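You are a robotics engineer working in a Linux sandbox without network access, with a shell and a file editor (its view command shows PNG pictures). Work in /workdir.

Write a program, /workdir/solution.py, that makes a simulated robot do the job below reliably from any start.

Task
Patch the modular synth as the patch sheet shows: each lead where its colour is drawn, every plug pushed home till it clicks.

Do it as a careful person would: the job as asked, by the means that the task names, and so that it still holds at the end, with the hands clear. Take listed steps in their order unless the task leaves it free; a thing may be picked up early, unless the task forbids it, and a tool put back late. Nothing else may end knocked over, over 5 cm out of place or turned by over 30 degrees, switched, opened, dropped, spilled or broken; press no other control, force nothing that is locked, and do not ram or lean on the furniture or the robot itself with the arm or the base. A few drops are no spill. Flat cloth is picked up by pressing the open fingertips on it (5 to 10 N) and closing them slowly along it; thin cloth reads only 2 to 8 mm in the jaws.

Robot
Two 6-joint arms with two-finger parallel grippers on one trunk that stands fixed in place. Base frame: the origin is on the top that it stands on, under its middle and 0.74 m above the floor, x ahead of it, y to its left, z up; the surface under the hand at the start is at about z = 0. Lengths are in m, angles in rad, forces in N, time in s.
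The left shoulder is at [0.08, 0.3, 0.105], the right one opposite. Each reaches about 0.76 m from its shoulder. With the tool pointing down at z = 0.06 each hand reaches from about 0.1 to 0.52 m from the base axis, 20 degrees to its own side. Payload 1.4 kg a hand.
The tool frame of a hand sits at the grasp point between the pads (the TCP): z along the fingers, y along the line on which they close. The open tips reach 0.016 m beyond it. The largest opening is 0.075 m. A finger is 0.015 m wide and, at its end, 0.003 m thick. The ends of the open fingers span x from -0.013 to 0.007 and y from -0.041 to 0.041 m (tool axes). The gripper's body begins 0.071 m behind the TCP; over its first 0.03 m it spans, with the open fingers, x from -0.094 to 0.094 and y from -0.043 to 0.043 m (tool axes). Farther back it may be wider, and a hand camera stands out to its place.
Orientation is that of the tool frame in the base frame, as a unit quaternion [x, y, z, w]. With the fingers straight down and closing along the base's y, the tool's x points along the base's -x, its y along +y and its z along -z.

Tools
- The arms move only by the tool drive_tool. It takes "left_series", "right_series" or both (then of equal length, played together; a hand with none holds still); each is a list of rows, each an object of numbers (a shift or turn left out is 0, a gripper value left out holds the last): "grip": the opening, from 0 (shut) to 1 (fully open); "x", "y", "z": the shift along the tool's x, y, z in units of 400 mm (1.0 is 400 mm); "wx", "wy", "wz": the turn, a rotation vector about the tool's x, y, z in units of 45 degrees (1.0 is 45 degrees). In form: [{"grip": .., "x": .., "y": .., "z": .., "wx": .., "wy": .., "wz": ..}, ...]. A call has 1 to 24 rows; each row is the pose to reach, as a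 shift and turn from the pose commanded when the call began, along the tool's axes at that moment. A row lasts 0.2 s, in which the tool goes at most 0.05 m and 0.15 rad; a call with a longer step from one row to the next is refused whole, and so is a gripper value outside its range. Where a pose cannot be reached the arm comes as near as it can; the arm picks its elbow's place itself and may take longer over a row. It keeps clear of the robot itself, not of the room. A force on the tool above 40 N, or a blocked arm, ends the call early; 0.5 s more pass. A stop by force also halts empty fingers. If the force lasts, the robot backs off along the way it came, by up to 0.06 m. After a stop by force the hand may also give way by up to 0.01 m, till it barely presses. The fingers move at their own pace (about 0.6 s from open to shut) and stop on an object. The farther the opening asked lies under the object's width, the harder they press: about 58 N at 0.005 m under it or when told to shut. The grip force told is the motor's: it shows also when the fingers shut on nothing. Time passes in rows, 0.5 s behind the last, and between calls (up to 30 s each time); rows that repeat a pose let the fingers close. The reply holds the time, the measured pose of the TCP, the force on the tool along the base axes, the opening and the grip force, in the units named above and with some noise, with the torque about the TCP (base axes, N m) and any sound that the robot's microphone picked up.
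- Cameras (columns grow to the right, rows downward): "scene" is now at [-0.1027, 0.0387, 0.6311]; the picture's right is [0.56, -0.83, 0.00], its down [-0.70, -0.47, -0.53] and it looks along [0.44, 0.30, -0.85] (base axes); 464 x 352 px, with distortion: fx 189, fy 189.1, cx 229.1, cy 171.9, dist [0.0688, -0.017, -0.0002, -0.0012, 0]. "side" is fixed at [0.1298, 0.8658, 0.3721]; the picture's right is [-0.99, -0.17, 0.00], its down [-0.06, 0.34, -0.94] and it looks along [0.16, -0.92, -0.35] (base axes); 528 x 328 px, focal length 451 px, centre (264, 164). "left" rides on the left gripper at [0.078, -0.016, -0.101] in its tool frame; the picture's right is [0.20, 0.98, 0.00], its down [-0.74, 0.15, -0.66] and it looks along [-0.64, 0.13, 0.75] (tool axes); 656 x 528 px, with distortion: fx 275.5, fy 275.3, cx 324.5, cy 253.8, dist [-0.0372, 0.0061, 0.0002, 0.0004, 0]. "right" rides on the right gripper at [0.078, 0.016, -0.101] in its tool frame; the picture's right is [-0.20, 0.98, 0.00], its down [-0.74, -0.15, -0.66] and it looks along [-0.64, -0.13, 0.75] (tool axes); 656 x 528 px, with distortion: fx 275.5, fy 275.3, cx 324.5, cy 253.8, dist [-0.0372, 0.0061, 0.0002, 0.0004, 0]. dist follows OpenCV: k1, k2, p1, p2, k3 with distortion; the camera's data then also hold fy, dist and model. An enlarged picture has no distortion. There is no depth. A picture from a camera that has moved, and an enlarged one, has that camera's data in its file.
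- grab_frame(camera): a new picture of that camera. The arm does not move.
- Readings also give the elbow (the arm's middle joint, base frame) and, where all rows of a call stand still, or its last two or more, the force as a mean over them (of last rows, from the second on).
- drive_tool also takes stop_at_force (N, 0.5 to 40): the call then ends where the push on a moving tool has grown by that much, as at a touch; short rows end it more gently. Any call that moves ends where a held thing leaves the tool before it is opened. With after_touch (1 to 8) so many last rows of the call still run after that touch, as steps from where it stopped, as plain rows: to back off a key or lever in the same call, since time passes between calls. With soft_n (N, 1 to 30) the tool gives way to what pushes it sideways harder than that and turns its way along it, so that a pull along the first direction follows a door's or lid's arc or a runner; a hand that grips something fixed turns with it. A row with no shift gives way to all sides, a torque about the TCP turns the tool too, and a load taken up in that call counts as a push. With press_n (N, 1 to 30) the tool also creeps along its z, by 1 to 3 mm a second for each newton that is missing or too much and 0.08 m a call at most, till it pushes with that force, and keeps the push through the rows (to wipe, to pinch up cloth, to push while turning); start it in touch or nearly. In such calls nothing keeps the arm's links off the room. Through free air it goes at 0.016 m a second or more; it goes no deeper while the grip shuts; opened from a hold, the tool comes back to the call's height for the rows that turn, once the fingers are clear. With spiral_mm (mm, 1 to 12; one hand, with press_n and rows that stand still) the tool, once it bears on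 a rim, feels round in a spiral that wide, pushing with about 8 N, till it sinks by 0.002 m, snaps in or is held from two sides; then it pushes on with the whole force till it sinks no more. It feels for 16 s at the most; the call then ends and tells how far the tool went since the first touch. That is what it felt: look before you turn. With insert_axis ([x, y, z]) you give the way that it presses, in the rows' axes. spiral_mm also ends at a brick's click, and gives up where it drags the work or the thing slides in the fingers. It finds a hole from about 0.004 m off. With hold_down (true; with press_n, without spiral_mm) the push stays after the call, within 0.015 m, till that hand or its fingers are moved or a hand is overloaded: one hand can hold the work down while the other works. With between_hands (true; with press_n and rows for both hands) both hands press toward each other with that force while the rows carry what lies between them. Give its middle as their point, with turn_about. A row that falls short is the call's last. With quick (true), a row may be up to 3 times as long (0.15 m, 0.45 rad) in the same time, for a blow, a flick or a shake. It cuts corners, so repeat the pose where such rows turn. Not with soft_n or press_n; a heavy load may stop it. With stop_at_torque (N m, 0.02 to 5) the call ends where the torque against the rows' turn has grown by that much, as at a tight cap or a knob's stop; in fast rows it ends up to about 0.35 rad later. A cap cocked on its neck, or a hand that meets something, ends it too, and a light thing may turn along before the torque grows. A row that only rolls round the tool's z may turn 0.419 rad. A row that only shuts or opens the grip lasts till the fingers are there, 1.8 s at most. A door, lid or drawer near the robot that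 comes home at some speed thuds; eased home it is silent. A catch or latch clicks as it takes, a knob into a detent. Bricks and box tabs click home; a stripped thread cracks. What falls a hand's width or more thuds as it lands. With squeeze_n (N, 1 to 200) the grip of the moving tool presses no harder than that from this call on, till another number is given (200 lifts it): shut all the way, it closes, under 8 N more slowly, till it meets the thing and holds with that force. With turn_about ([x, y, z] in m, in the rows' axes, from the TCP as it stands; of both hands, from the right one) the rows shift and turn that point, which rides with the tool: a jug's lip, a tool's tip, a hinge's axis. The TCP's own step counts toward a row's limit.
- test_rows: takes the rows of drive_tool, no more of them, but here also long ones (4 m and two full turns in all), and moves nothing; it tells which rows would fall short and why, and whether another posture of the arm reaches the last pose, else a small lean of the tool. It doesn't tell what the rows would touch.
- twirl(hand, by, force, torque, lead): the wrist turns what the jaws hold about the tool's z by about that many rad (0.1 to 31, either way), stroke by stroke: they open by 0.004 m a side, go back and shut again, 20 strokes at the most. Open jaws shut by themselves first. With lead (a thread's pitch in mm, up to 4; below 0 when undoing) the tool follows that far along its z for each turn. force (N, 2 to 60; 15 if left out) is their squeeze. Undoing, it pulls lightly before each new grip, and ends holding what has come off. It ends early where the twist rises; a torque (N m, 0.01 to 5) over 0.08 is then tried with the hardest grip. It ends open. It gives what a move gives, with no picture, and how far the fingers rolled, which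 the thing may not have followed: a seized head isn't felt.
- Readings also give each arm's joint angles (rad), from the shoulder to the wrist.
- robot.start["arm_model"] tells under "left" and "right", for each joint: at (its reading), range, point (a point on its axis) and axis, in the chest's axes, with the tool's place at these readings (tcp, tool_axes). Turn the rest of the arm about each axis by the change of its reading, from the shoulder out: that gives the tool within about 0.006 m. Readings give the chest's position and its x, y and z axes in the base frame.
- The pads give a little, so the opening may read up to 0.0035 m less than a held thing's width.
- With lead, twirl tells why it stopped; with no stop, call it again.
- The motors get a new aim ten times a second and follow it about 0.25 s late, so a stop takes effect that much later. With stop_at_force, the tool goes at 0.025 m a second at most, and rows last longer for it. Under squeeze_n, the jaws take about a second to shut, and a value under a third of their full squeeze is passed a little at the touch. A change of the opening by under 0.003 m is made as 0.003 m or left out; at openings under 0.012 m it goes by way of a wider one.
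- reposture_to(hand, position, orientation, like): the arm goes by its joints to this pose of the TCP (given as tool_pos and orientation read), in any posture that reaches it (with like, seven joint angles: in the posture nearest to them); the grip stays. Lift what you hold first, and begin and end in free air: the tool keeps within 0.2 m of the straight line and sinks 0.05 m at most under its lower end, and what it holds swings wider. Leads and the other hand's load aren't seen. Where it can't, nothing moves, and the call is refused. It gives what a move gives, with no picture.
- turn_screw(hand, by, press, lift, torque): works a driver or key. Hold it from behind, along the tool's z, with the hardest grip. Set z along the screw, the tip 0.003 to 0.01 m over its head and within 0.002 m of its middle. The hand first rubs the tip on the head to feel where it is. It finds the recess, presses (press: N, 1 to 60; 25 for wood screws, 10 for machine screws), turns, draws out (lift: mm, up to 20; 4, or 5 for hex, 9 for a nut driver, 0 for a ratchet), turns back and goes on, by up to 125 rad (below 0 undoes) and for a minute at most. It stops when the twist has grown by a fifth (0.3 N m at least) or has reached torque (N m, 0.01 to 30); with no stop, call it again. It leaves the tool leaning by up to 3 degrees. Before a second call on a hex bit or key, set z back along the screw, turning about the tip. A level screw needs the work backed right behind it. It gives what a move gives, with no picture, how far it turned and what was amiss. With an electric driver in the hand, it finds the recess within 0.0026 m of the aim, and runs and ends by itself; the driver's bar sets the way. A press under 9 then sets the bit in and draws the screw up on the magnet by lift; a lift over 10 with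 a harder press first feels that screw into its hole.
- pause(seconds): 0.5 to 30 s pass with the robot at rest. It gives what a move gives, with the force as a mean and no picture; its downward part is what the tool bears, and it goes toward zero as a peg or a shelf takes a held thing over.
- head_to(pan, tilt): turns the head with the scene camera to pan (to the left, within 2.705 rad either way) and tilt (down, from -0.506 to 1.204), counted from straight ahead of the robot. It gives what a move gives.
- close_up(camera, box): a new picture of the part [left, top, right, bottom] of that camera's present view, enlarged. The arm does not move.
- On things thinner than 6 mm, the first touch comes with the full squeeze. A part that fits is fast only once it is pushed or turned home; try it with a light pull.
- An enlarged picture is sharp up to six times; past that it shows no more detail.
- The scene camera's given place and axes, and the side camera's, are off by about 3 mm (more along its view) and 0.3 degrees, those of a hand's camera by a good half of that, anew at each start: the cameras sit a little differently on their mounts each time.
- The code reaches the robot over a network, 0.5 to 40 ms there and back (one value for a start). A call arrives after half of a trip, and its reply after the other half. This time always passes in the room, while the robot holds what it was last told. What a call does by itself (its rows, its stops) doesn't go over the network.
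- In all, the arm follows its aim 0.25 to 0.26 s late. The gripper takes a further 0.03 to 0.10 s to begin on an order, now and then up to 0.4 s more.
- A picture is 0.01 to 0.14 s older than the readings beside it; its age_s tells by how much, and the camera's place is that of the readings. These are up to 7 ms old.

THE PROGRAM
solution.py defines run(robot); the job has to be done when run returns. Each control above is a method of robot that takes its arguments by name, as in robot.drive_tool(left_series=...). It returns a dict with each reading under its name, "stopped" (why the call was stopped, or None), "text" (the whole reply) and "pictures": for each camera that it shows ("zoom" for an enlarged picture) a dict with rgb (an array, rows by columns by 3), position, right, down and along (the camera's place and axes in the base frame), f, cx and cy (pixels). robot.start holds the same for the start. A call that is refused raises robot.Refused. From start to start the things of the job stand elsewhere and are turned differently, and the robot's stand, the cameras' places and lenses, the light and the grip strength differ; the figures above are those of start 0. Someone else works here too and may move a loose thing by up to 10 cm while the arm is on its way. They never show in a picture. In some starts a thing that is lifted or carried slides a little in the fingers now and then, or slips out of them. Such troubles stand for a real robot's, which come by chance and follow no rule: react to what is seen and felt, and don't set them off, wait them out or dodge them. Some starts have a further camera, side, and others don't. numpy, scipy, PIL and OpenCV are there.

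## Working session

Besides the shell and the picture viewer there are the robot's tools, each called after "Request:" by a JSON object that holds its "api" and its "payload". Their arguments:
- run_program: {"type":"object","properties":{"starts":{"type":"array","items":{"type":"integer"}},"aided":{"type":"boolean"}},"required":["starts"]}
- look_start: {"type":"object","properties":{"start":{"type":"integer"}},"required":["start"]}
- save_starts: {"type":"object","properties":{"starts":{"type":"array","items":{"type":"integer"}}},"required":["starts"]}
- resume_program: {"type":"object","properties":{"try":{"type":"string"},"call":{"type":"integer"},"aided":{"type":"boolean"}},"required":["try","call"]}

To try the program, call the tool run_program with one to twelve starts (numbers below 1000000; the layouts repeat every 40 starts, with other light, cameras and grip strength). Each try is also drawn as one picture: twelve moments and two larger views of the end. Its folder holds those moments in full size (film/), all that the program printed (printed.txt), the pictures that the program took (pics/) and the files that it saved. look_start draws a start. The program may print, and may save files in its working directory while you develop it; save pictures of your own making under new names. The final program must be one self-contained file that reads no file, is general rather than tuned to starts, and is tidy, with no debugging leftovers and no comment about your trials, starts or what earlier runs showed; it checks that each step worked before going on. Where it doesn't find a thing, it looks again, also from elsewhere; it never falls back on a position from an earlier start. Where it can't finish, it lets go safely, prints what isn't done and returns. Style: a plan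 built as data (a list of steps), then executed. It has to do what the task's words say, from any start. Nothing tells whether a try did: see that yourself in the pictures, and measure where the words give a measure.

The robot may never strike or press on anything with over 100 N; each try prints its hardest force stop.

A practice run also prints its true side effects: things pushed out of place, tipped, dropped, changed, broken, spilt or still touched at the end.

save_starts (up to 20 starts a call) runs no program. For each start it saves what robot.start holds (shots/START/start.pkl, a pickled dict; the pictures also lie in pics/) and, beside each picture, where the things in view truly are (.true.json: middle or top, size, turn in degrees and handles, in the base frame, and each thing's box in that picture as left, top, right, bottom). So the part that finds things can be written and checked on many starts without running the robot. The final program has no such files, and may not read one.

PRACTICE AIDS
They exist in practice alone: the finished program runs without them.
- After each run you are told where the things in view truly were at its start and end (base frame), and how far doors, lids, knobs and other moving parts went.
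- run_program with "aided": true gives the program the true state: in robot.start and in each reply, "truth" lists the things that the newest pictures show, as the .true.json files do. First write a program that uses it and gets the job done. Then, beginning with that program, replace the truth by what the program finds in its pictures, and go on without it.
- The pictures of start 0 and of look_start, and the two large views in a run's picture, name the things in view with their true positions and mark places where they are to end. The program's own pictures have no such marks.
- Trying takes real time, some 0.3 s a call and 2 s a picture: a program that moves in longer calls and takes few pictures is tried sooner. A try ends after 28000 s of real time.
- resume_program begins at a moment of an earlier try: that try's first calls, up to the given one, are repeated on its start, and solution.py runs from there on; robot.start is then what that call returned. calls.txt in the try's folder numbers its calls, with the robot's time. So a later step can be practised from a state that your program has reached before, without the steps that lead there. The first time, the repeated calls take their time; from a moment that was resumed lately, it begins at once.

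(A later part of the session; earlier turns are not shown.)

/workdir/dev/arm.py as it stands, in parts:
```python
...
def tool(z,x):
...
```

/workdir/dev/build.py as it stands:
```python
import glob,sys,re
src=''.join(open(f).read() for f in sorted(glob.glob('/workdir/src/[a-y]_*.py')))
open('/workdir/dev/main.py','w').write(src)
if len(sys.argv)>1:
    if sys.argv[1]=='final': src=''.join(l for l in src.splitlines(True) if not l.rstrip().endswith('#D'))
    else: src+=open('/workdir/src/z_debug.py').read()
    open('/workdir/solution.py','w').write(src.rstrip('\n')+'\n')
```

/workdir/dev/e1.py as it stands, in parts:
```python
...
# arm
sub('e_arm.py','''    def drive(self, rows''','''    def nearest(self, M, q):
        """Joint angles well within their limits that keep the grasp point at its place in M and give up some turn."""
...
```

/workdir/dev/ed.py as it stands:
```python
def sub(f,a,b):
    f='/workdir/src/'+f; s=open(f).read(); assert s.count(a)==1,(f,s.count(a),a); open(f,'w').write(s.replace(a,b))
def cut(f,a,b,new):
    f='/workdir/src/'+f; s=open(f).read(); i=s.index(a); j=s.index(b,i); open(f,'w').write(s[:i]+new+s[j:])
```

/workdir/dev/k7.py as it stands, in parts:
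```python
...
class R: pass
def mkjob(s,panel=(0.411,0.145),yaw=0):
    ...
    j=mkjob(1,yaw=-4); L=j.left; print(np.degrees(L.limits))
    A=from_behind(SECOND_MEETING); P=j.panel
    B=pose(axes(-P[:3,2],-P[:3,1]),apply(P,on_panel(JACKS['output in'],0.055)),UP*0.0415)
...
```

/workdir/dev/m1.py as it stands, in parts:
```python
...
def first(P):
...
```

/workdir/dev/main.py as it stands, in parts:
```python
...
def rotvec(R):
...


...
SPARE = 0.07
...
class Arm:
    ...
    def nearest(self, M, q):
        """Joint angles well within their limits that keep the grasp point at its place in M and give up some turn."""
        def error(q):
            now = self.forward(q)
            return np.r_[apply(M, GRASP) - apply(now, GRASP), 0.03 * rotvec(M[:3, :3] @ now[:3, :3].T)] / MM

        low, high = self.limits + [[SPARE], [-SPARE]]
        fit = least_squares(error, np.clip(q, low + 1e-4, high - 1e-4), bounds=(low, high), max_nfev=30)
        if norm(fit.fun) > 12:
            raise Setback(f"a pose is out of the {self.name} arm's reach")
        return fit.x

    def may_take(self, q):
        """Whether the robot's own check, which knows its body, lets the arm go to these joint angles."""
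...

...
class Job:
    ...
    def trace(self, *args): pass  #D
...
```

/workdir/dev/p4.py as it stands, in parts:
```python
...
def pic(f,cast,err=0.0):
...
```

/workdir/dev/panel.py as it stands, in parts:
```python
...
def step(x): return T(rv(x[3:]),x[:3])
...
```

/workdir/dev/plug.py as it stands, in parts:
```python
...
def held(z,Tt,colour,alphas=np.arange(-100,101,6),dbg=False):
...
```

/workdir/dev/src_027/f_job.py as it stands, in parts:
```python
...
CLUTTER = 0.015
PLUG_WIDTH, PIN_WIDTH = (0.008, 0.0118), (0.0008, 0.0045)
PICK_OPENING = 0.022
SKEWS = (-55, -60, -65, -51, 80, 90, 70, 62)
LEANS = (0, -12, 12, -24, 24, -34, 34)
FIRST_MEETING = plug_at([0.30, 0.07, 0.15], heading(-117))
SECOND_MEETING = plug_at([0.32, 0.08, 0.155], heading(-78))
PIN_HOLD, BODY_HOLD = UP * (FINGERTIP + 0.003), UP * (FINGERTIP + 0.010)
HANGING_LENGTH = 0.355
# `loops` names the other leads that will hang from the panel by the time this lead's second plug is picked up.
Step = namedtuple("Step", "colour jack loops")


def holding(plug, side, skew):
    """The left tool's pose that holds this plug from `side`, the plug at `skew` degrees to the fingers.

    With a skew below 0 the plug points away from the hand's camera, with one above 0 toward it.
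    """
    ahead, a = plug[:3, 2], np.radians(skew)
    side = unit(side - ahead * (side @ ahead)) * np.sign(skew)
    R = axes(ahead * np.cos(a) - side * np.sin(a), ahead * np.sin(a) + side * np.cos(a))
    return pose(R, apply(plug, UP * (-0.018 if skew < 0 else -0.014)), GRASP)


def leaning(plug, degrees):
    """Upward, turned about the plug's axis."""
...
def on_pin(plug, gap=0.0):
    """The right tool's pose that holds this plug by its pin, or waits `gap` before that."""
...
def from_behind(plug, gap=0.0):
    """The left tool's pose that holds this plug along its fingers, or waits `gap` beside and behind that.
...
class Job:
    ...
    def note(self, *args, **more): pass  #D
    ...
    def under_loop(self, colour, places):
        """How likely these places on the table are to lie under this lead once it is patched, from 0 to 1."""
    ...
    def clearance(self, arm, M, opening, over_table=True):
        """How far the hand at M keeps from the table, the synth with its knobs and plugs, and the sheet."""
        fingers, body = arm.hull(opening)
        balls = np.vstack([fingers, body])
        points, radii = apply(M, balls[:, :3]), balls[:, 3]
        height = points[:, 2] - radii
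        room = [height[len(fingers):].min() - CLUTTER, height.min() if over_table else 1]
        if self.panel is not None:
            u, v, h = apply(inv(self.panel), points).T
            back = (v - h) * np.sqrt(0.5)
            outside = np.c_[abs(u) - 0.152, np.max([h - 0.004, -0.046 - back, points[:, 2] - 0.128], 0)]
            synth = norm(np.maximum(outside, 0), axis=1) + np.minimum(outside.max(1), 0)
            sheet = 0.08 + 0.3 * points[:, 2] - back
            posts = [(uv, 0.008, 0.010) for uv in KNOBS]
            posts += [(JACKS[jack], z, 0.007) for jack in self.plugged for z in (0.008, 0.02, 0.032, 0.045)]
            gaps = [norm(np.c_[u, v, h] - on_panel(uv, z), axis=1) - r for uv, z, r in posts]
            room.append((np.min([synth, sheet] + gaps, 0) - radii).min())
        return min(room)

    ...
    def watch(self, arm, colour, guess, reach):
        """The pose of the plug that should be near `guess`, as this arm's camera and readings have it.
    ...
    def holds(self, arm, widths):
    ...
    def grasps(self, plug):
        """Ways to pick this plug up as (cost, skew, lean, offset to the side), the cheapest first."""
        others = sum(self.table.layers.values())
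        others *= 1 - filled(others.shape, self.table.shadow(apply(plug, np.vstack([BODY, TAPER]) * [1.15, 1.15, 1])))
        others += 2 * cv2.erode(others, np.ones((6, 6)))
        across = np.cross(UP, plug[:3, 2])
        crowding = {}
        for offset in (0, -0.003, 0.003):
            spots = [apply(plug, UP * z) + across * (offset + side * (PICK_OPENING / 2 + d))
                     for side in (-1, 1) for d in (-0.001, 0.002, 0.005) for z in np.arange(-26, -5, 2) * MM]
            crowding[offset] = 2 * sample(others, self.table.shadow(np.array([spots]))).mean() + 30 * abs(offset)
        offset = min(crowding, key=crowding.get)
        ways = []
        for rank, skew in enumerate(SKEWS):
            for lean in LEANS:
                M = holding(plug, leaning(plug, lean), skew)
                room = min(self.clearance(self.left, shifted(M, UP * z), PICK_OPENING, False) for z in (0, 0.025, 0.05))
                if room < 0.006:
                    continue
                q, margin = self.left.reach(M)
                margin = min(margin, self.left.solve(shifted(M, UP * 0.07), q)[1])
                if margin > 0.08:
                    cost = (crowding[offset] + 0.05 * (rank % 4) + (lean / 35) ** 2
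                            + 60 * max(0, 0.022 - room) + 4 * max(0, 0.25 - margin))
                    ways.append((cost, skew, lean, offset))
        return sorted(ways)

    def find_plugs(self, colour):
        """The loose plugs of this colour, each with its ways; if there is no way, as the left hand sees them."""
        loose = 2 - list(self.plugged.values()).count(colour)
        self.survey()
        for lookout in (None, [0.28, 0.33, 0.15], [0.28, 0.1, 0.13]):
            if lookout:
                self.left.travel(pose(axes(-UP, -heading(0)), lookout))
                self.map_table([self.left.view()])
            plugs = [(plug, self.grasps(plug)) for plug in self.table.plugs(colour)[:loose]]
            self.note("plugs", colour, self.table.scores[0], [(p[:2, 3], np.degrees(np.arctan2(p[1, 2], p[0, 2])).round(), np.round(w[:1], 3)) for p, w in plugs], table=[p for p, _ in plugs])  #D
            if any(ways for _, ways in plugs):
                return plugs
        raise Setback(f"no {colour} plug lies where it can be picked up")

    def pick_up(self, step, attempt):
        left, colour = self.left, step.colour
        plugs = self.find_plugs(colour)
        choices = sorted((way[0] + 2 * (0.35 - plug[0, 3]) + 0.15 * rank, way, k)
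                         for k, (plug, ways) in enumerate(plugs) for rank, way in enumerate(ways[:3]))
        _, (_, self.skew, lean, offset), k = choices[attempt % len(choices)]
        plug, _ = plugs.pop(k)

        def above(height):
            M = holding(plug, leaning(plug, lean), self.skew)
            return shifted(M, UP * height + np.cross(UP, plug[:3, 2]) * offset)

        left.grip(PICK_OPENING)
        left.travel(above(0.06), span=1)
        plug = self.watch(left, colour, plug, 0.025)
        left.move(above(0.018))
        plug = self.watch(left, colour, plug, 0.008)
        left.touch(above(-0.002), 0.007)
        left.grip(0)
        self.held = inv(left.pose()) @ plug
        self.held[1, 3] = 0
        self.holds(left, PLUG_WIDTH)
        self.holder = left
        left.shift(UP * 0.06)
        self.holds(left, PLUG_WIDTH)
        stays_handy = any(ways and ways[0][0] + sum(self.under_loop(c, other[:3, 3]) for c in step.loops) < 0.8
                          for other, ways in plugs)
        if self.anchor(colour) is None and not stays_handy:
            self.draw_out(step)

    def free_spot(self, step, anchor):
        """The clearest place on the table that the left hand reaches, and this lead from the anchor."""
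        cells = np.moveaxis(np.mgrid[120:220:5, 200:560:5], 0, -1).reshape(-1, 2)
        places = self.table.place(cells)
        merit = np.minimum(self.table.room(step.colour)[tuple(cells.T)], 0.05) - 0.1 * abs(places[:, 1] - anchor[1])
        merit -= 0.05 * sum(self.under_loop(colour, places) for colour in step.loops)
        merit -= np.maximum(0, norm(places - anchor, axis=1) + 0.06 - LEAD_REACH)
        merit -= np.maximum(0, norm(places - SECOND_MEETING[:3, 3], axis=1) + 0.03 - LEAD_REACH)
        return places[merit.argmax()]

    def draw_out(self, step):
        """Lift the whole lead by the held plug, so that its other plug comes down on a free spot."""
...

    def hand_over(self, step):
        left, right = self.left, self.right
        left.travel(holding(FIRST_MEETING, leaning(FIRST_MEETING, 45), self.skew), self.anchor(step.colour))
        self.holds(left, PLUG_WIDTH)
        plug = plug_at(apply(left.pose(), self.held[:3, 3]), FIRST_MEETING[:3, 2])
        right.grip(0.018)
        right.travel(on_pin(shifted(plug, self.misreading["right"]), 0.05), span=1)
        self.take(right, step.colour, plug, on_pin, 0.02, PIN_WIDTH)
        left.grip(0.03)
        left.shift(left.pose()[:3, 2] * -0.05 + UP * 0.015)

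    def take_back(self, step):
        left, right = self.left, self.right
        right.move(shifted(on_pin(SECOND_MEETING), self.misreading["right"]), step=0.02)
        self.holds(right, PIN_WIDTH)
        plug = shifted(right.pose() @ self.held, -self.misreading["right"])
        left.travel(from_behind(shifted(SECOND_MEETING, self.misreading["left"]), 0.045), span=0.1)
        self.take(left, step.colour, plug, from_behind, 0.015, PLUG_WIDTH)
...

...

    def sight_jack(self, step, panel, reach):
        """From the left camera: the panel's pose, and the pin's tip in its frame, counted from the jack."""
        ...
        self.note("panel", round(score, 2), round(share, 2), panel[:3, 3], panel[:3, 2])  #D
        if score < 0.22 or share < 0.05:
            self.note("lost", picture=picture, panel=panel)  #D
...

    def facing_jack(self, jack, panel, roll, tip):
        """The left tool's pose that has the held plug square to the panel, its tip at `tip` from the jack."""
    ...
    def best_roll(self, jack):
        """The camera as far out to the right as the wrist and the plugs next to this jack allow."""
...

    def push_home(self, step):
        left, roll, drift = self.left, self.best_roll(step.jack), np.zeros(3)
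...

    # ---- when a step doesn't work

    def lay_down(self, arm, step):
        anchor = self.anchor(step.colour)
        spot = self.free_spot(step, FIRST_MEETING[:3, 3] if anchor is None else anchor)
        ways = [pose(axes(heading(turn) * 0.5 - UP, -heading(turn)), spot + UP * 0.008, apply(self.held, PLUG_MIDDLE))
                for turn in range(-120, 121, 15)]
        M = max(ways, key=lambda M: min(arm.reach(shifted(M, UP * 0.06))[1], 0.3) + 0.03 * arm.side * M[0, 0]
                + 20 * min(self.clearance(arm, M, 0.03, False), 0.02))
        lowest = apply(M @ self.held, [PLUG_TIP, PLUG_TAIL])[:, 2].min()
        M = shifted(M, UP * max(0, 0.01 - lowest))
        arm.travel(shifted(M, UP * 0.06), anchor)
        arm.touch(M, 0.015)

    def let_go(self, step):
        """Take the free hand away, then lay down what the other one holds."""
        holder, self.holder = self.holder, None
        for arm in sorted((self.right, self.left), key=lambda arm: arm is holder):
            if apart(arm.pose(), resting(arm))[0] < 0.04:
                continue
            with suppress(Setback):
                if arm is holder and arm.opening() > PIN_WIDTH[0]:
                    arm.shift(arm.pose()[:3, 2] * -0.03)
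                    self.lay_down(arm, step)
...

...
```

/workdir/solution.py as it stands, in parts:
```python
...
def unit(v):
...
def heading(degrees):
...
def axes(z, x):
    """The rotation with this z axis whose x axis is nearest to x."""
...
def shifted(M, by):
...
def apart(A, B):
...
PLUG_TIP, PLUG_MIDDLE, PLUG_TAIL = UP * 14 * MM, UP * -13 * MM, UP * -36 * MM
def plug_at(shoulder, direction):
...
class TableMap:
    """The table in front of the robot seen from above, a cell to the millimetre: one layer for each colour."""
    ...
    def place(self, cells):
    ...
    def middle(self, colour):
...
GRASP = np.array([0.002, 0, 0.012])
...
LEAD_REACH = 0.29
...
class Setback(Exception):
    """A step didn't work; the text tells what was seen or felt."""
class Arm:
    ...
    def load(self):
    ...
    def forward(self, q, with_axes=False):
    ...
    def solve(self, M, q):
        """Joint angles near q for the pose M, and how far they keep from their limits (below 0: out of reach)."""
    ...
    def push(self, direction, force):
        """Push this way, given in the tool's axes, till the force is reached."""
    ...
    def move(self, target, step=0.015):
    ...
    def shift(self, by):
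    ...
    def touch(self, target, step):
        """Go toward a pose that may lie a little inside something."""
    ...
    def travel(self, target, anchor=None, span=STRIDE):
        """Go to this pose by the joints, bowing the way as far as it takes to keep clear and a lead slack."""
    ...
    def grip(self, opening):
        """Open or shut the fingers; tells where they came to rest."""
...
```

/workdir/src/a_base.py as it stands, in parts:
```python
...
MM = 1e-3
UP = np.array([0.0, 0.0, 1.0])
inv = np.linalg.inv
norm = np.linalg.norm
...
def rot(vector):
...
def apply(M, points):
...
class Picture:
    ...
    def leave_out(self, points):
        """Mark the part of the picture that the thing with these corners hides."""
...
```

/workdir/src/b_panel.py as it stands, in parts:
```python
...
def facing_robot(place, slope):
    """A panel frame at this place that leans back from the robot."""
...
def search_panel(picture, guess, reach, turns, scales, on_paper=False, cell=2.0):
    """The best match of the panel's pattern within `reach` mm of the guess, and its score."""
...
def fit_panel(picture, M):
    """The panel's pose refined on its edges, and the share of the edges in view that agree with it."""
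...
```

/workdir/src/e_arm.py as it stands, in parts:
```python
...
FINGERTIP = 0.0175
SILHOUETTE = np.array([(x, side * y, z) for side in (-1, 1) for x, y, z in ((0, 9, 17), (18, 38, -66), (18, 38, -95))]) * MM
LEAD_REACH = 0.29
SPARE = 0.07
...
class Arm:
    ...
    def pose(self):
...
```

View /workdir/dev/v/a.png

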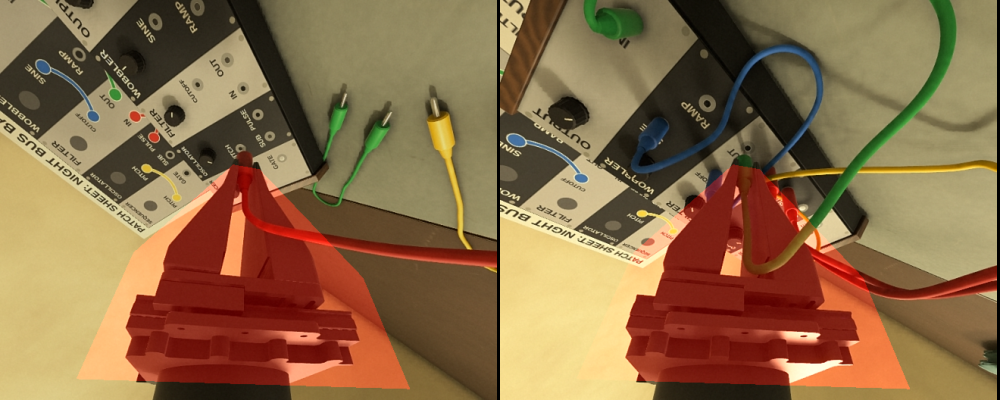

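```bash
cd /workdir/dev; python3 - <<'E'
from ed import *
cut('e_arm.py','SILHOUETTE =','LEAD_REACH','SILHOUETTE = np.array([(0, -8, 17), (0, 8, 17), (18, -29, -66), (18, 29, -66), (18, -30, -105), (18, 30, -105)]) * MM\n')
E
python3 build.py; cat > p5.py <<'E'
from p4 import *
import time
for s in (1,2,4,5):
    j=mkjob(s); L=j.left
    T=[(int(m[1]),np.array([float(x) for x in m[2].split()]),float(m[3])) for m in re.finditer(r'\[(\d+)\] \S+ <\d+> panel at \[(.*?)\] (\S+)',open(f'/workdir/runs/027_start{s}/trace.txt').read())]
    fs=sorted(glob.glob(f'/workdir/runs/027_start{s}/pics/*_left.png'))[1:]; R=[]
    for f in fs:
        n=int(f.split('/')[-1].split('_')[0]); _,place,yaw=[t for t in T if t[0]<=n][-1]
        guess=pose(rot(UP*np.radians(yaw))@facing_robot(place,45)[:3,:3],place)
        p=pic(f,L.cast,L.camera_error); tool=pose(p.R@L.first_view.R.T@L.first_pose[:3,:3],p.position,L.mount)
        if abs(tool[:3,2]@guess[:3,2])<0.95: continue
        p.leave_out(apply(tool,SILHOUETTE)); u=apply(inv(guess),tool[:3,3])[0]*1000
        out=[n,u]
        for g,reach in ((guess,45),(guess,130),(guess@pose(np.eye(3),[0.07,0.0,0]),30)):
            M,sc=search_panel(p,g,reach,(-6,-3,0,3,6),(0.92,1,1.08)); M,sh=fit_panel(p,M); out+=[sc,sh,norm(M[:3,3]-place)*1000]
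        R.append(out)
    R=np.array(R); print('start',s,len(R))
    for lo,hi in ((-160,-100),(-100,80),(80,160)):
        k=(R[:,1]>lo)&(R[:,1]<=hi)
        if k.any(): print('  u',lo,k.sum(),'near: score',np.percentile(R[k,2],[0,10,50]).round(2),'share',np.percentile(R[k,3],[0,10,50]).round(2),'d',R[k,4].max().round(),'| wide bad',(R[k,7]>30).sum(),'| wrong: score',R[k,8].max().round(2),'share',R[k,9].max().round(2))
    print(R[(R[:,2]<0.27)|(R[:,4]>28)|(R[:,7]>30)].round(2))
E
time python3 p5.py
```

```text
start 1 39
  u -160 3 near: score [0.43 0.44 0.46] share [0.38 0.39 0.41] d 12.0 | wide bad 0 | wrong: score 0.27 share 0.13
  u -100 29 near: score [0.34 0.37 0.46] share [0.27 0.29 0.38] d 14.0 | wide bad 2 | wrong: score 0.25 share 0.14
  u 80 7 near: score [0.4  0.41 0.42] share [0.18 0.21 0.32] d 13.0 | wide bad 0 | wrong: score 0.24 share 0.06
[[378.    14.27   0.34   0.39  10.28   0.35   0.1  139.58   0.14   0.04  88.76]
 [464.    70.48   0.36   0.34   9.56   0.38   0.36 115.59   0.2    0.14  71.44]]
start 2 49
  u -160 9 near: score [0.43 0.44 0.46] share [0.38 0.38 0.44] d 22.0 | wide bad 0 | wrong: score 0.26 share 0.1
  u -100 35 near: score [0.38 0.39 0.44] share [0.22 0.27 0.41] d 20.0 | wide bad 4 | wrong: score 0.5 share 0.47
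  u 80 5 near: score [0.39 0.39 0.4 ] share [0.15 0.15 0.2 ] d 15.0 | wide bad 0 | wrong: score 0.24 share 0.14
[[549.    -2.11   0.41   0.39  16.12   0.42   0.32 104.29   0.35   0.34 104.3 ]
 [551.     0.22   0.39   0.46  14.74   0.4    0.4  105.48   0.2    0.26 105.03]
 [553.     4.07   0.41   0.44  12.93   0.42   0.4  106.91   0.16   0.06  92.33]
 [558.     4.84   0.38   0.45  13.01   0.39   0.4  107.52   0.18   0.07 102.52]]
start 4 115
  u -160 25 near: score [0.41 0.43 0.43] share [0.28 0.33 0.39] d 16.0 | wide bad 0 | wrong: score 0.3 share 0.24
  u -100 79 near: score [0.39 0.41 0.42] share [0.14 0.26 0.32] d 14.0 | wide bad 1 | wrong: score 0.3 share 0.21
  u 80 10 near: score [0.28 0.37 0.44] share [0.14 0.19 0.22] d 22.0 | wide bad 0 | wrong: score 0.27 share 0.04
[[1273.    -11.32    0.42    0.24   11.5     0.42    0.22  111.06    0.18    0.05   45.78]
 [ 708.   -243.9     0.16    0.07   72.69    0.29    0.14   99.18    0.      0.07   33.53]]
start 5 40
  u -160 1 near: score [0.43 0.43 0.43] share [0.17 0.17 0.17] d 30.0 | wide bad 0 | wrong: score 0.13 share 0.06
  u -100 30 near: score [0.39 0.42 0.46] share [0.14 0.16 0.2 ] d 29.0 | wide bad 4 | wrong: score 0.22 share 0.11
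  u 80 9 near: score [0.37 0.41 0.44] share [0.11 0.12 0.13] d 20.0 | wide bad 0 | wrong: score 0.28 share 0.12
[[ 302.     66.1     0.39    0.23   15.66    0.4     0.29  112.57    0.22    0.08   69.67]
 [ 304.     66.69    0.4     0.19   17.59    0.41    0.3   113.51    0.2     0.1    71.41]
 [ 384.    -41.84    0.46    0.17   28.53    0.46    0.17   28.53    0.15    0.02  109.71]
 [ 393.    -40.44    0.44    0.26   22.52    0.44    0.16  108.11    0.18    0.06   95.74]
 [ 473.     -9.85    0.43    0.14   26.42    0.47    0.17  115.82    0.15    0.02   59.7 ]
 [ 660.   -120.62    0.43    0.17   29.71    0.43    0.17   29.71    0.13    0.06   65.69]]
real	1m30.505s
user	1m29.364s
sys	0m0.563s
```

```bash
cd /workdir/dev; cat > e2.py <<'E'
from ed import *
F='f_job.py'
cut(F,'SKEWS = (','PIN_HOLD,','''SKEWS = (-55, -60, -65, -51, 80, 90, 70, 62)
# These skews leave no room for the right hand, so they only serve to move a plug to a freer place.
MOVING_SKEWS = (112, 124, -105, -118)
LEANS = (0, -12, 12, -24, 24, -34, 34)
''')
sub(F,'def holding(plug','''def meetings(anchor):
    """The plug's poses where it changes hands: above the hanging loops and within its lead's reach."""
    aside = 0 if anchor is None else np.clip(anchor[1] - 0.29, 0, 0.045)
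    return (plug_at([0.29, 0.07 + aside, 0.19], heading(-118 + 180 * aside)),
            plug_at([0.295, 0.065 + aside, 0.195], heading(-76 + 200 * aside)))


def holding(plug''')
sub(F,'"""How far the hand at M keeps from the table, the synth with its knobs and plugs, and the sheet."""',
 '"""How far the hand at M keeps from the table, its arm\'s foot, the synth with knobs and plugs, and the sheet."""')
sub(F,'''        room = [height[len(fingers):].min() - CLUTTER, height.min() if over_table else 1]
''','''        foot = norm(points - np.minimum(points * UP, 0.1) - arm.pivots[0] * [1, 1, 0], axis=1) - radii - 0.05
        room = [height[len(fingers):].min() - CLUTTER, height.min() if over_table else 1, foot.min()]
''')
cut(F,'        ways = []\n        for rank, skew','    def find_plugs','''        ways = []
        for rank, skew in enumerate(SKEWS + MOVING_SKEWS):
            for lean in LEANS:
                M = holding(plug, leaning(plug, lean), skew)
                room = min(self.clearance(self.left, shifted(M, UP * z), PICK_OPENING, False) for z in (0, 0.025, 0.05))
                if room < 0.006:
                    continue
                q, margin = self.left.reach(shifted(M, UP * -0.005))
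                margin = min(margin, self.left.solve(shifted(M, UP * 0.06), q)[1])
                if margin > 0.08:
                    cost = (crowding[offset] + 0.05 * (rank % 4) + (skew in MOVING_SKEWS) + (lean / 35) ** 2
                            + 60 * max(0, 0.022 - room) + 4 * max(0, 0.25 - margin))
                    ways.append((Way(cost, skew, lean, offset), q))
        return list(islice((way for way, q in sorted(ways, key=lambda way: way[0]) if self.left.may_take(q)), 3))

''')
sub(F,'"""Ways to pick this plug up as (cost, skew, lean, offset to the side), the cheapest first."""','"""The three cheapest ways to pick this plug up."""')
sub(F,'Step = namedtuple("Step", "colour jack loops")\n','Step = namedtuple("Step", "colour jack loops")\nWay = namedtuple("Way", "cost skew lean offset")\n')
cut(F,'        choices = sorted((way[0]','    def free_spot','''        choices = sorted((way.cost + 2 * (0.35 - plug[0, 3]) + 0.15 * rank, way, k)
                         for k, (plug, ways) in enumerate(plugs) for rank, way in enumerate(ways))
        choices = [choice for choice in choices if choice[0] < choices[0][0] + 0.3 * (attempt + 1)]
        _, way, k = choices[attempt % len(choices)]
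        plug, self.skew = plugs.pop(k)[0], way.skew

        def above(height):
            M = holding(plug, leaning(plug, way.lean), way.skew)
            return shifted(M, UP * height + np.cross(UP, plug[:3, 2]) * way.offset)

        left.grip(PICK_OPENING)
        left.travel(above(0.06), span=1)
        plug = self.watch(left, colour, plug, 0.025)
        for _ in range(3):
            left.move(above(0.018))
            plug = self.watch(left, colour, plug, 0.008)
            if norm((apply(left.pose(), GRASP) - apply(above(0), GRASP))[:2]) < 0.006:
                break
        left.touch(above(-0.002), 0.007)
        left.grip(0)
        self.held = inv(left.pose()) @ plug
        self.held[1, 3] = 0
        self.holds(left, PLUG_WIDTH)
        self.holder = left
        left.shift(UP * 0.06)
        self.holds(left, PLUG_WIDTH)
        if way.skew in MOVING_SKEWS:
            raise Setback("the plug lay awkwardly and goes to a freer place first")
        stays_handy = any(ways and ways[0].cost + sum(self.under_loop(c, other[:3, 3]) for c in step.loops) < 0.8
                          for other, ways in plugs)
        if self.anchor(colour) is None and not stays_handy:
            self.draw_out(step)

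''')
cut(F,'        cells = np.moveaxis(np.mgrid','        return places[merit','''        cells = np.moveaxis(np.mgrid[140:220:5, 200:560:5], 0, -1).reshape(-1, 2)
        places = self.table.place(cells)
        merit = np.minimum(self.table.room(step.colour)[tuple(cells.T)], 0.05) - 0.1 * abs(places[:, 1] - anchor[1])
        merit -= 0.05 * sum(self.under_loop(colour, places) for colour in step.loops)
        merit -= np.maximum(0, norm(places - anchor, axis=1) + 0.06 - LEAD_REACH)
        merit -= np.maximum(0, norm(places - meetings(None)[1][:3, 3], axis=1) - LEAD_REACH)
        merit -= np.maximum(0, 0.2 - norm((places - self.left.pivots[0])[:, :2], axis=1))
''')
cut(F,'    def hand_over','        right.grip(0.018)\n        right.travel(on_pin','''    def hand_over(self, step):
        left, right, anchor = self.left, self.right, self.anchor(step.colour)
        meeting = meetings(anchor)[0]
        left.travel(holding(meeting, leaning(meeting, 45), self.skew), anchor)
        self.holds(left, PLUG_WIDTH)
        plug = plug_at(apply(left.pose(), self.held[:3, 3]), meeting[:3, 2])
''')
sub(F,'''        left, right = self.left, self.right
        right.move(shifted(on_pin(SECOND_MEETING)''','''        left, right, meeting = self.left, self.right, meetings(self.anchor(step.colour))[1]
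        right.move(shifted(on_pin(meeting)''')
sub(F,'shifted(SECOND_MEETING, self.misreading["left"])','shifted(meeting, self.misreading["left"])')
sub(F,'if score < 0.22 or share < 0.05:','if score < 0.31 or share < 0.07:')
cut(F,'    def push_home','    # ---- when a step','''    def probe(self, step, panel, target):
        """Touch the jack with the pin and, if it seems to slip in, go on a little. Tells whether it has entered."""
        self.left.touch(target, 0.004)
        panel, tip = self.sight_jack(step, panel)
        if norm(tip[:2]) > 0.0025 or (tip[2] > -0.002 and self.left.load() > 11):
            return tip, False
        self.left.touch(shifted(self.left.pose(), panel[:3, 2] * -0.009), 0.004)
        deeper = self.sight_jack(step, panel)[1]
        return deeper, norm(deeper[:2]) < 0.0027 and deeper[2] < min(tip[2] - 0.0015, -0.003)

    def push_home(self, step):
        left, roll, drift = self.left, self.best_roll(step.jack), np.zeros(3)
        self.note("roll", roll)  #D
        left.travel(self.facing_jack(step.jack, self.panel, roll, UP * 0.055), self.anchor(step.colour))
        self.holds(left, PLUG_WIDTH)
        panel, tip = self.sight_jack(step, self.panel, 44)
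        for _ in range(10):
            for _ in range(4):
                left.move(self.facing_jack(step.jack, panel, roll, UP * (0.022 if tip[2] > 0.035 else 0.008)), 0.01)
                panel, tip = self.sight_jack(step, panel)
                if 0.004 < tip[2] < 0.012 and norm(tip[:2]) < 0.003:
                    break
            self.holds(left, PLUG_WIDTH)
            self.heard = ""
            tip, entered = self.probe(step, panel, self.facing_jack(step.jack, panel, roll, UP * -0.007 - drift))
            for force in (22, 34, 40):
                if entered and "snap" not in self.heard:
                    left.push(self.held[:3, 2], force)
                    self.note("push", force, self.reply["stopped"] and self.reply["stopped"][:17], self.reply["left_ft_force"], self.heard)  #D
                    panel, tip = self.sight_jack(step, panel, 30)
                    entered = norm(tip[:2]) < 0.004 and -0.02 < tip[2] < -0.003
            if "snap" in self.heard and tip[2] < -0.006:
                self.plugged[step.jack], self.holder = step.colour, None
                left.grip(0.017)
                left.shift(panel[:3, 2] * 0.05 + UP * 0.01)
                left.shift(UP * 0.04)
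                return
            if abs(tip[2]) < 0.003:
                # The tip stands on the panel, which tells how far from the camera it really is.
                ray = unit(apply(self.held, PLUG_TIP) - left.mount)
                self.held = shifted(self.held, ray * 0.7 * tip[2] / ray[2])
                drift = np.clip(drift + 0.45 * tip * [1, 1, 0], -0.005, 0.005)
            left.touch(shifted(left.pose(), panel[:3, 2] * min(0.012 - 3 * min(tip[2], 0), 0.045)), 0.01)
            if tip[2] < -0.018:
                raise Setback("the plug has slid in the fingers")
            tip = UP * 0.012
        raise Setback("the plug didn't click")

''')
sub(F,'def sight_jack(self, step, panel, reach):','def sight_jack(self, step, panel, reach=20):')
cut(F,'    def lay_down','    def let_go','''    def lay_down(self, arm, step):
        """Set the held plug down on a free spot, as level as may be and with its tail toward its lead."""
        anchor = self.anchor(step.colour)
        origin = self.table.middle(step.colour) if anchor is None else anchor
        spot = self.free_spot(step, origin)

        def merit(M):
            ahead = M[:3, :3] @ self.held[:3, 2]
            margin = min(arm.reach(shifted(M, UP * z))[1] for z in (0, 0.06))
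            return (5 * min(margin, 0.2) + 40 * min(self.clearance(arm, M, 0.03, False), 0.025)
                    - abs(ahead[2]) + 0.3 * ahead @ unit(spot - origin))

        M = max((pose(axes(heading(turn) * slant - UP, -heading(turn)), spot + UP * 0.008, apply(self.held, PLUG_MIDDLE))
                 for turn in range(0, 360, 20) for slant in (-0.6, 0, 0.7)), key=merit)
        lowest = apply(M @ self.held, [PLUG_TIP, PLUG_TAIL])[:, 2].min()
        M = shifted(M, UP * max(0, 0.008 - lowest))
        self.note("lay down", spot, M[:3, 2], M[:3, :3] @ self.held[:3, 2])  #D
        arm.travel(shifted(M, UP * 0.06), anchor)
        arm.touch(M, 0.015)

''')
E
python3 e2.py; python3 build.py dev; grep -n "MEETING" ../solution.py; cat > m2.py <<'E'
from k7 import *
import time
j=mkjob(1,(0.43,0.16)); L,Rr=j.left,j.right
def mg(arm,M): return np.degrees(arm.reach(M)[1]).round()
for y in (0.2,0.31,0.35):
    P,Q=meetings(np.array([0.4,y,0.1]))
    print([min(mg(L,M),mg(L,shifted(M,M[:3,2]*-0.05+UP*0.015))) for M in [holding(P,leaning(P,45),sk) for sk in SKEWS]],mg(Rr,on_pin(P)),mg(Rr,on_pin(P,.05)),'|',mg(L,from_behind(Q)),mg(L,from_behind(Q,.045)),mg(Rr,on_pin(Q)))
Q=meetings(None)[1]; q0=L.reach(from_behind(Q))[0]
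for d in ((0,0,15),(0,0,-15),(15,0,0),(-15,0,0),(0,0,-25)):
    M=from_behind(pose(rot(np.radians(d))@Q[:3,:3],Q[:3,3])); t=time.time()
    try: q=L.nearest(M,q0); print(d,np.degrees(q).round(),np.degrees(apart(L.forward(q),M)[1]).round(1),norm(apply(L.forward(q),GRASP)-apply(M,GRASP)).round(4),round(time.time()-t,2))
    except Setback as e: print(d,e)
# grasp coverage near the synth with posts
j.left.may_take=lambda q:True
class T:
    layers={'a':np.zeros(TableMap.SHAPE,np.float32)}; eye=np.array([-.1,0,.63]); CORNER=TableMap.CORNER
    shadow=TableMap.shadow
j.table=T(); j.plugged={'filter out':'g','filter cutoff':'b','filter in':'r'}
for x in (0.30,0.33,0.35):
    print(x,[ (lambda w: f'{w[0].cost:.1f}/{w[0].skew}' if w else '-')(j.grasps(plug_at(np.array([x,0.17,0.006])+heading(a)*0.013,heading(a)))) for a in range(0,360,30)])
E
sed -i 's/^    A=from_behind(SECOND_MEETING)/    A=from_behind(meetings(None)[1])/' k7.py; time python3 m2.py
```

```text
[np.float64(23.0), np.float64(29.0), np.float64(34.0), np.float64(17.0), np.float64(27.0), np.float64(19.0), np.float64(33.0), np.float64(35.0)] 26.0 18.0 | 21.0 13.0 16.0
[np.float64(23.0), np.float64(29.0), np.float64(35.0), np.float64(17.0), np.float64(27.0), np.float64(17.0), np.float64(33.0), np.float64(32.0)] 30.0 21.0 | 18.0 12.0 14.0
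[np.float64(22.0), np.float64(29.0), np.float64(33.0), np.float64(15.0), np.float64(27.0), np.float64(16.0), np.float64(31.0), np.float64(29.0)] 36.0 26.0 | 15.0 10.0 12.0
(0, 0, 15) [ 16. -33. 162. -39.  45.  55.] 0.0 0.0 0.01
(0, 0, -15) [  9.  -4. 144. -50.   8.  55.] 0.0 0.0 0.01
(15, 0, 0) [ 13. -23. 137.   6.  31.  29.] 0.0 0.0 0.01
(-15, 0, 0) [ 10.  -6. 162. -84.  27.  71.] 6.7 0.0002 0.01
(0, 0, -25) [ 10.  11. 105.  68.   6. -39.] 6.0 0.0002 0.04
0.3 ['0.0/-55', '0.0/-55', '0.1/80', '0.1/80', '0.5/90', '1.1/124', '1.0/124', '1.1/90', '0.3/80', '0.2/80', '0.0/-55', '0.0/-55']
0.33 ['0.8/-51', '0.5/70', '0.7/-55', '0.8/90', '1.7/90', '2.4/124', '-', '2.1/124', '1.2/90', '0.7/-65', '0.7/-55', '1.0/-55']
0.35 ['-', '-', '1.9/90', '-', '-', '-', '-', '-', '-', '-', '1.9/-60', '-']
real	0m6.015s
user	0m6.104s
sys	0m0.096s
```

```bash
cd /workdir/dev; python3 - <<'E'
from ed import *
cut('e_arm.py','        def error(q):','        if norm(fit.fun)','''        def error(angles):
            now = self.forward(angles)
            return np.r_[(apply(M, GRASP) - apply(now, GRASP)) / MM, 30 * rotvec(M[:3, :3] @ now[:3, :3].T), 6 * (angles - q)]

        low, high = self.limits + [[SPARE], [-SPARE]]
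        fit = least_squares(error, np.clip(q, low + 1e-4, high - 1e-4), bounds=(low, high), max_nfev=30)
''')
sub('e_arm.py','if norm(fit.fun) > 12:','if norm(fit.fun[:6]) > 12:')
E
python3 build.py dev; python3 m2.py | sed -n 4,8p; python3 -m pyflakes main.py 2>/dev/null
```

```text
(0, 0, 15) [ 14. -30. 162. -42.  42.  56.] 2.0 0.0001 0.01
(0, 0, -15) [  9.  -6. 145. -47.   9.  53.] 1.2 0.0001 0.01
(15, 0, 0) [ 11. -24. 145. -12.  28.  39.] 6.2 0.0002 0.01
(-15, 0, 0) [ 10.  -8. 161. -78.  27.  68.] 7.9 0.0002 0.01
(0, 0, -25) [  9.  -3. 142. -46.   6.  52.] 8.2 0.0004 0.01
```

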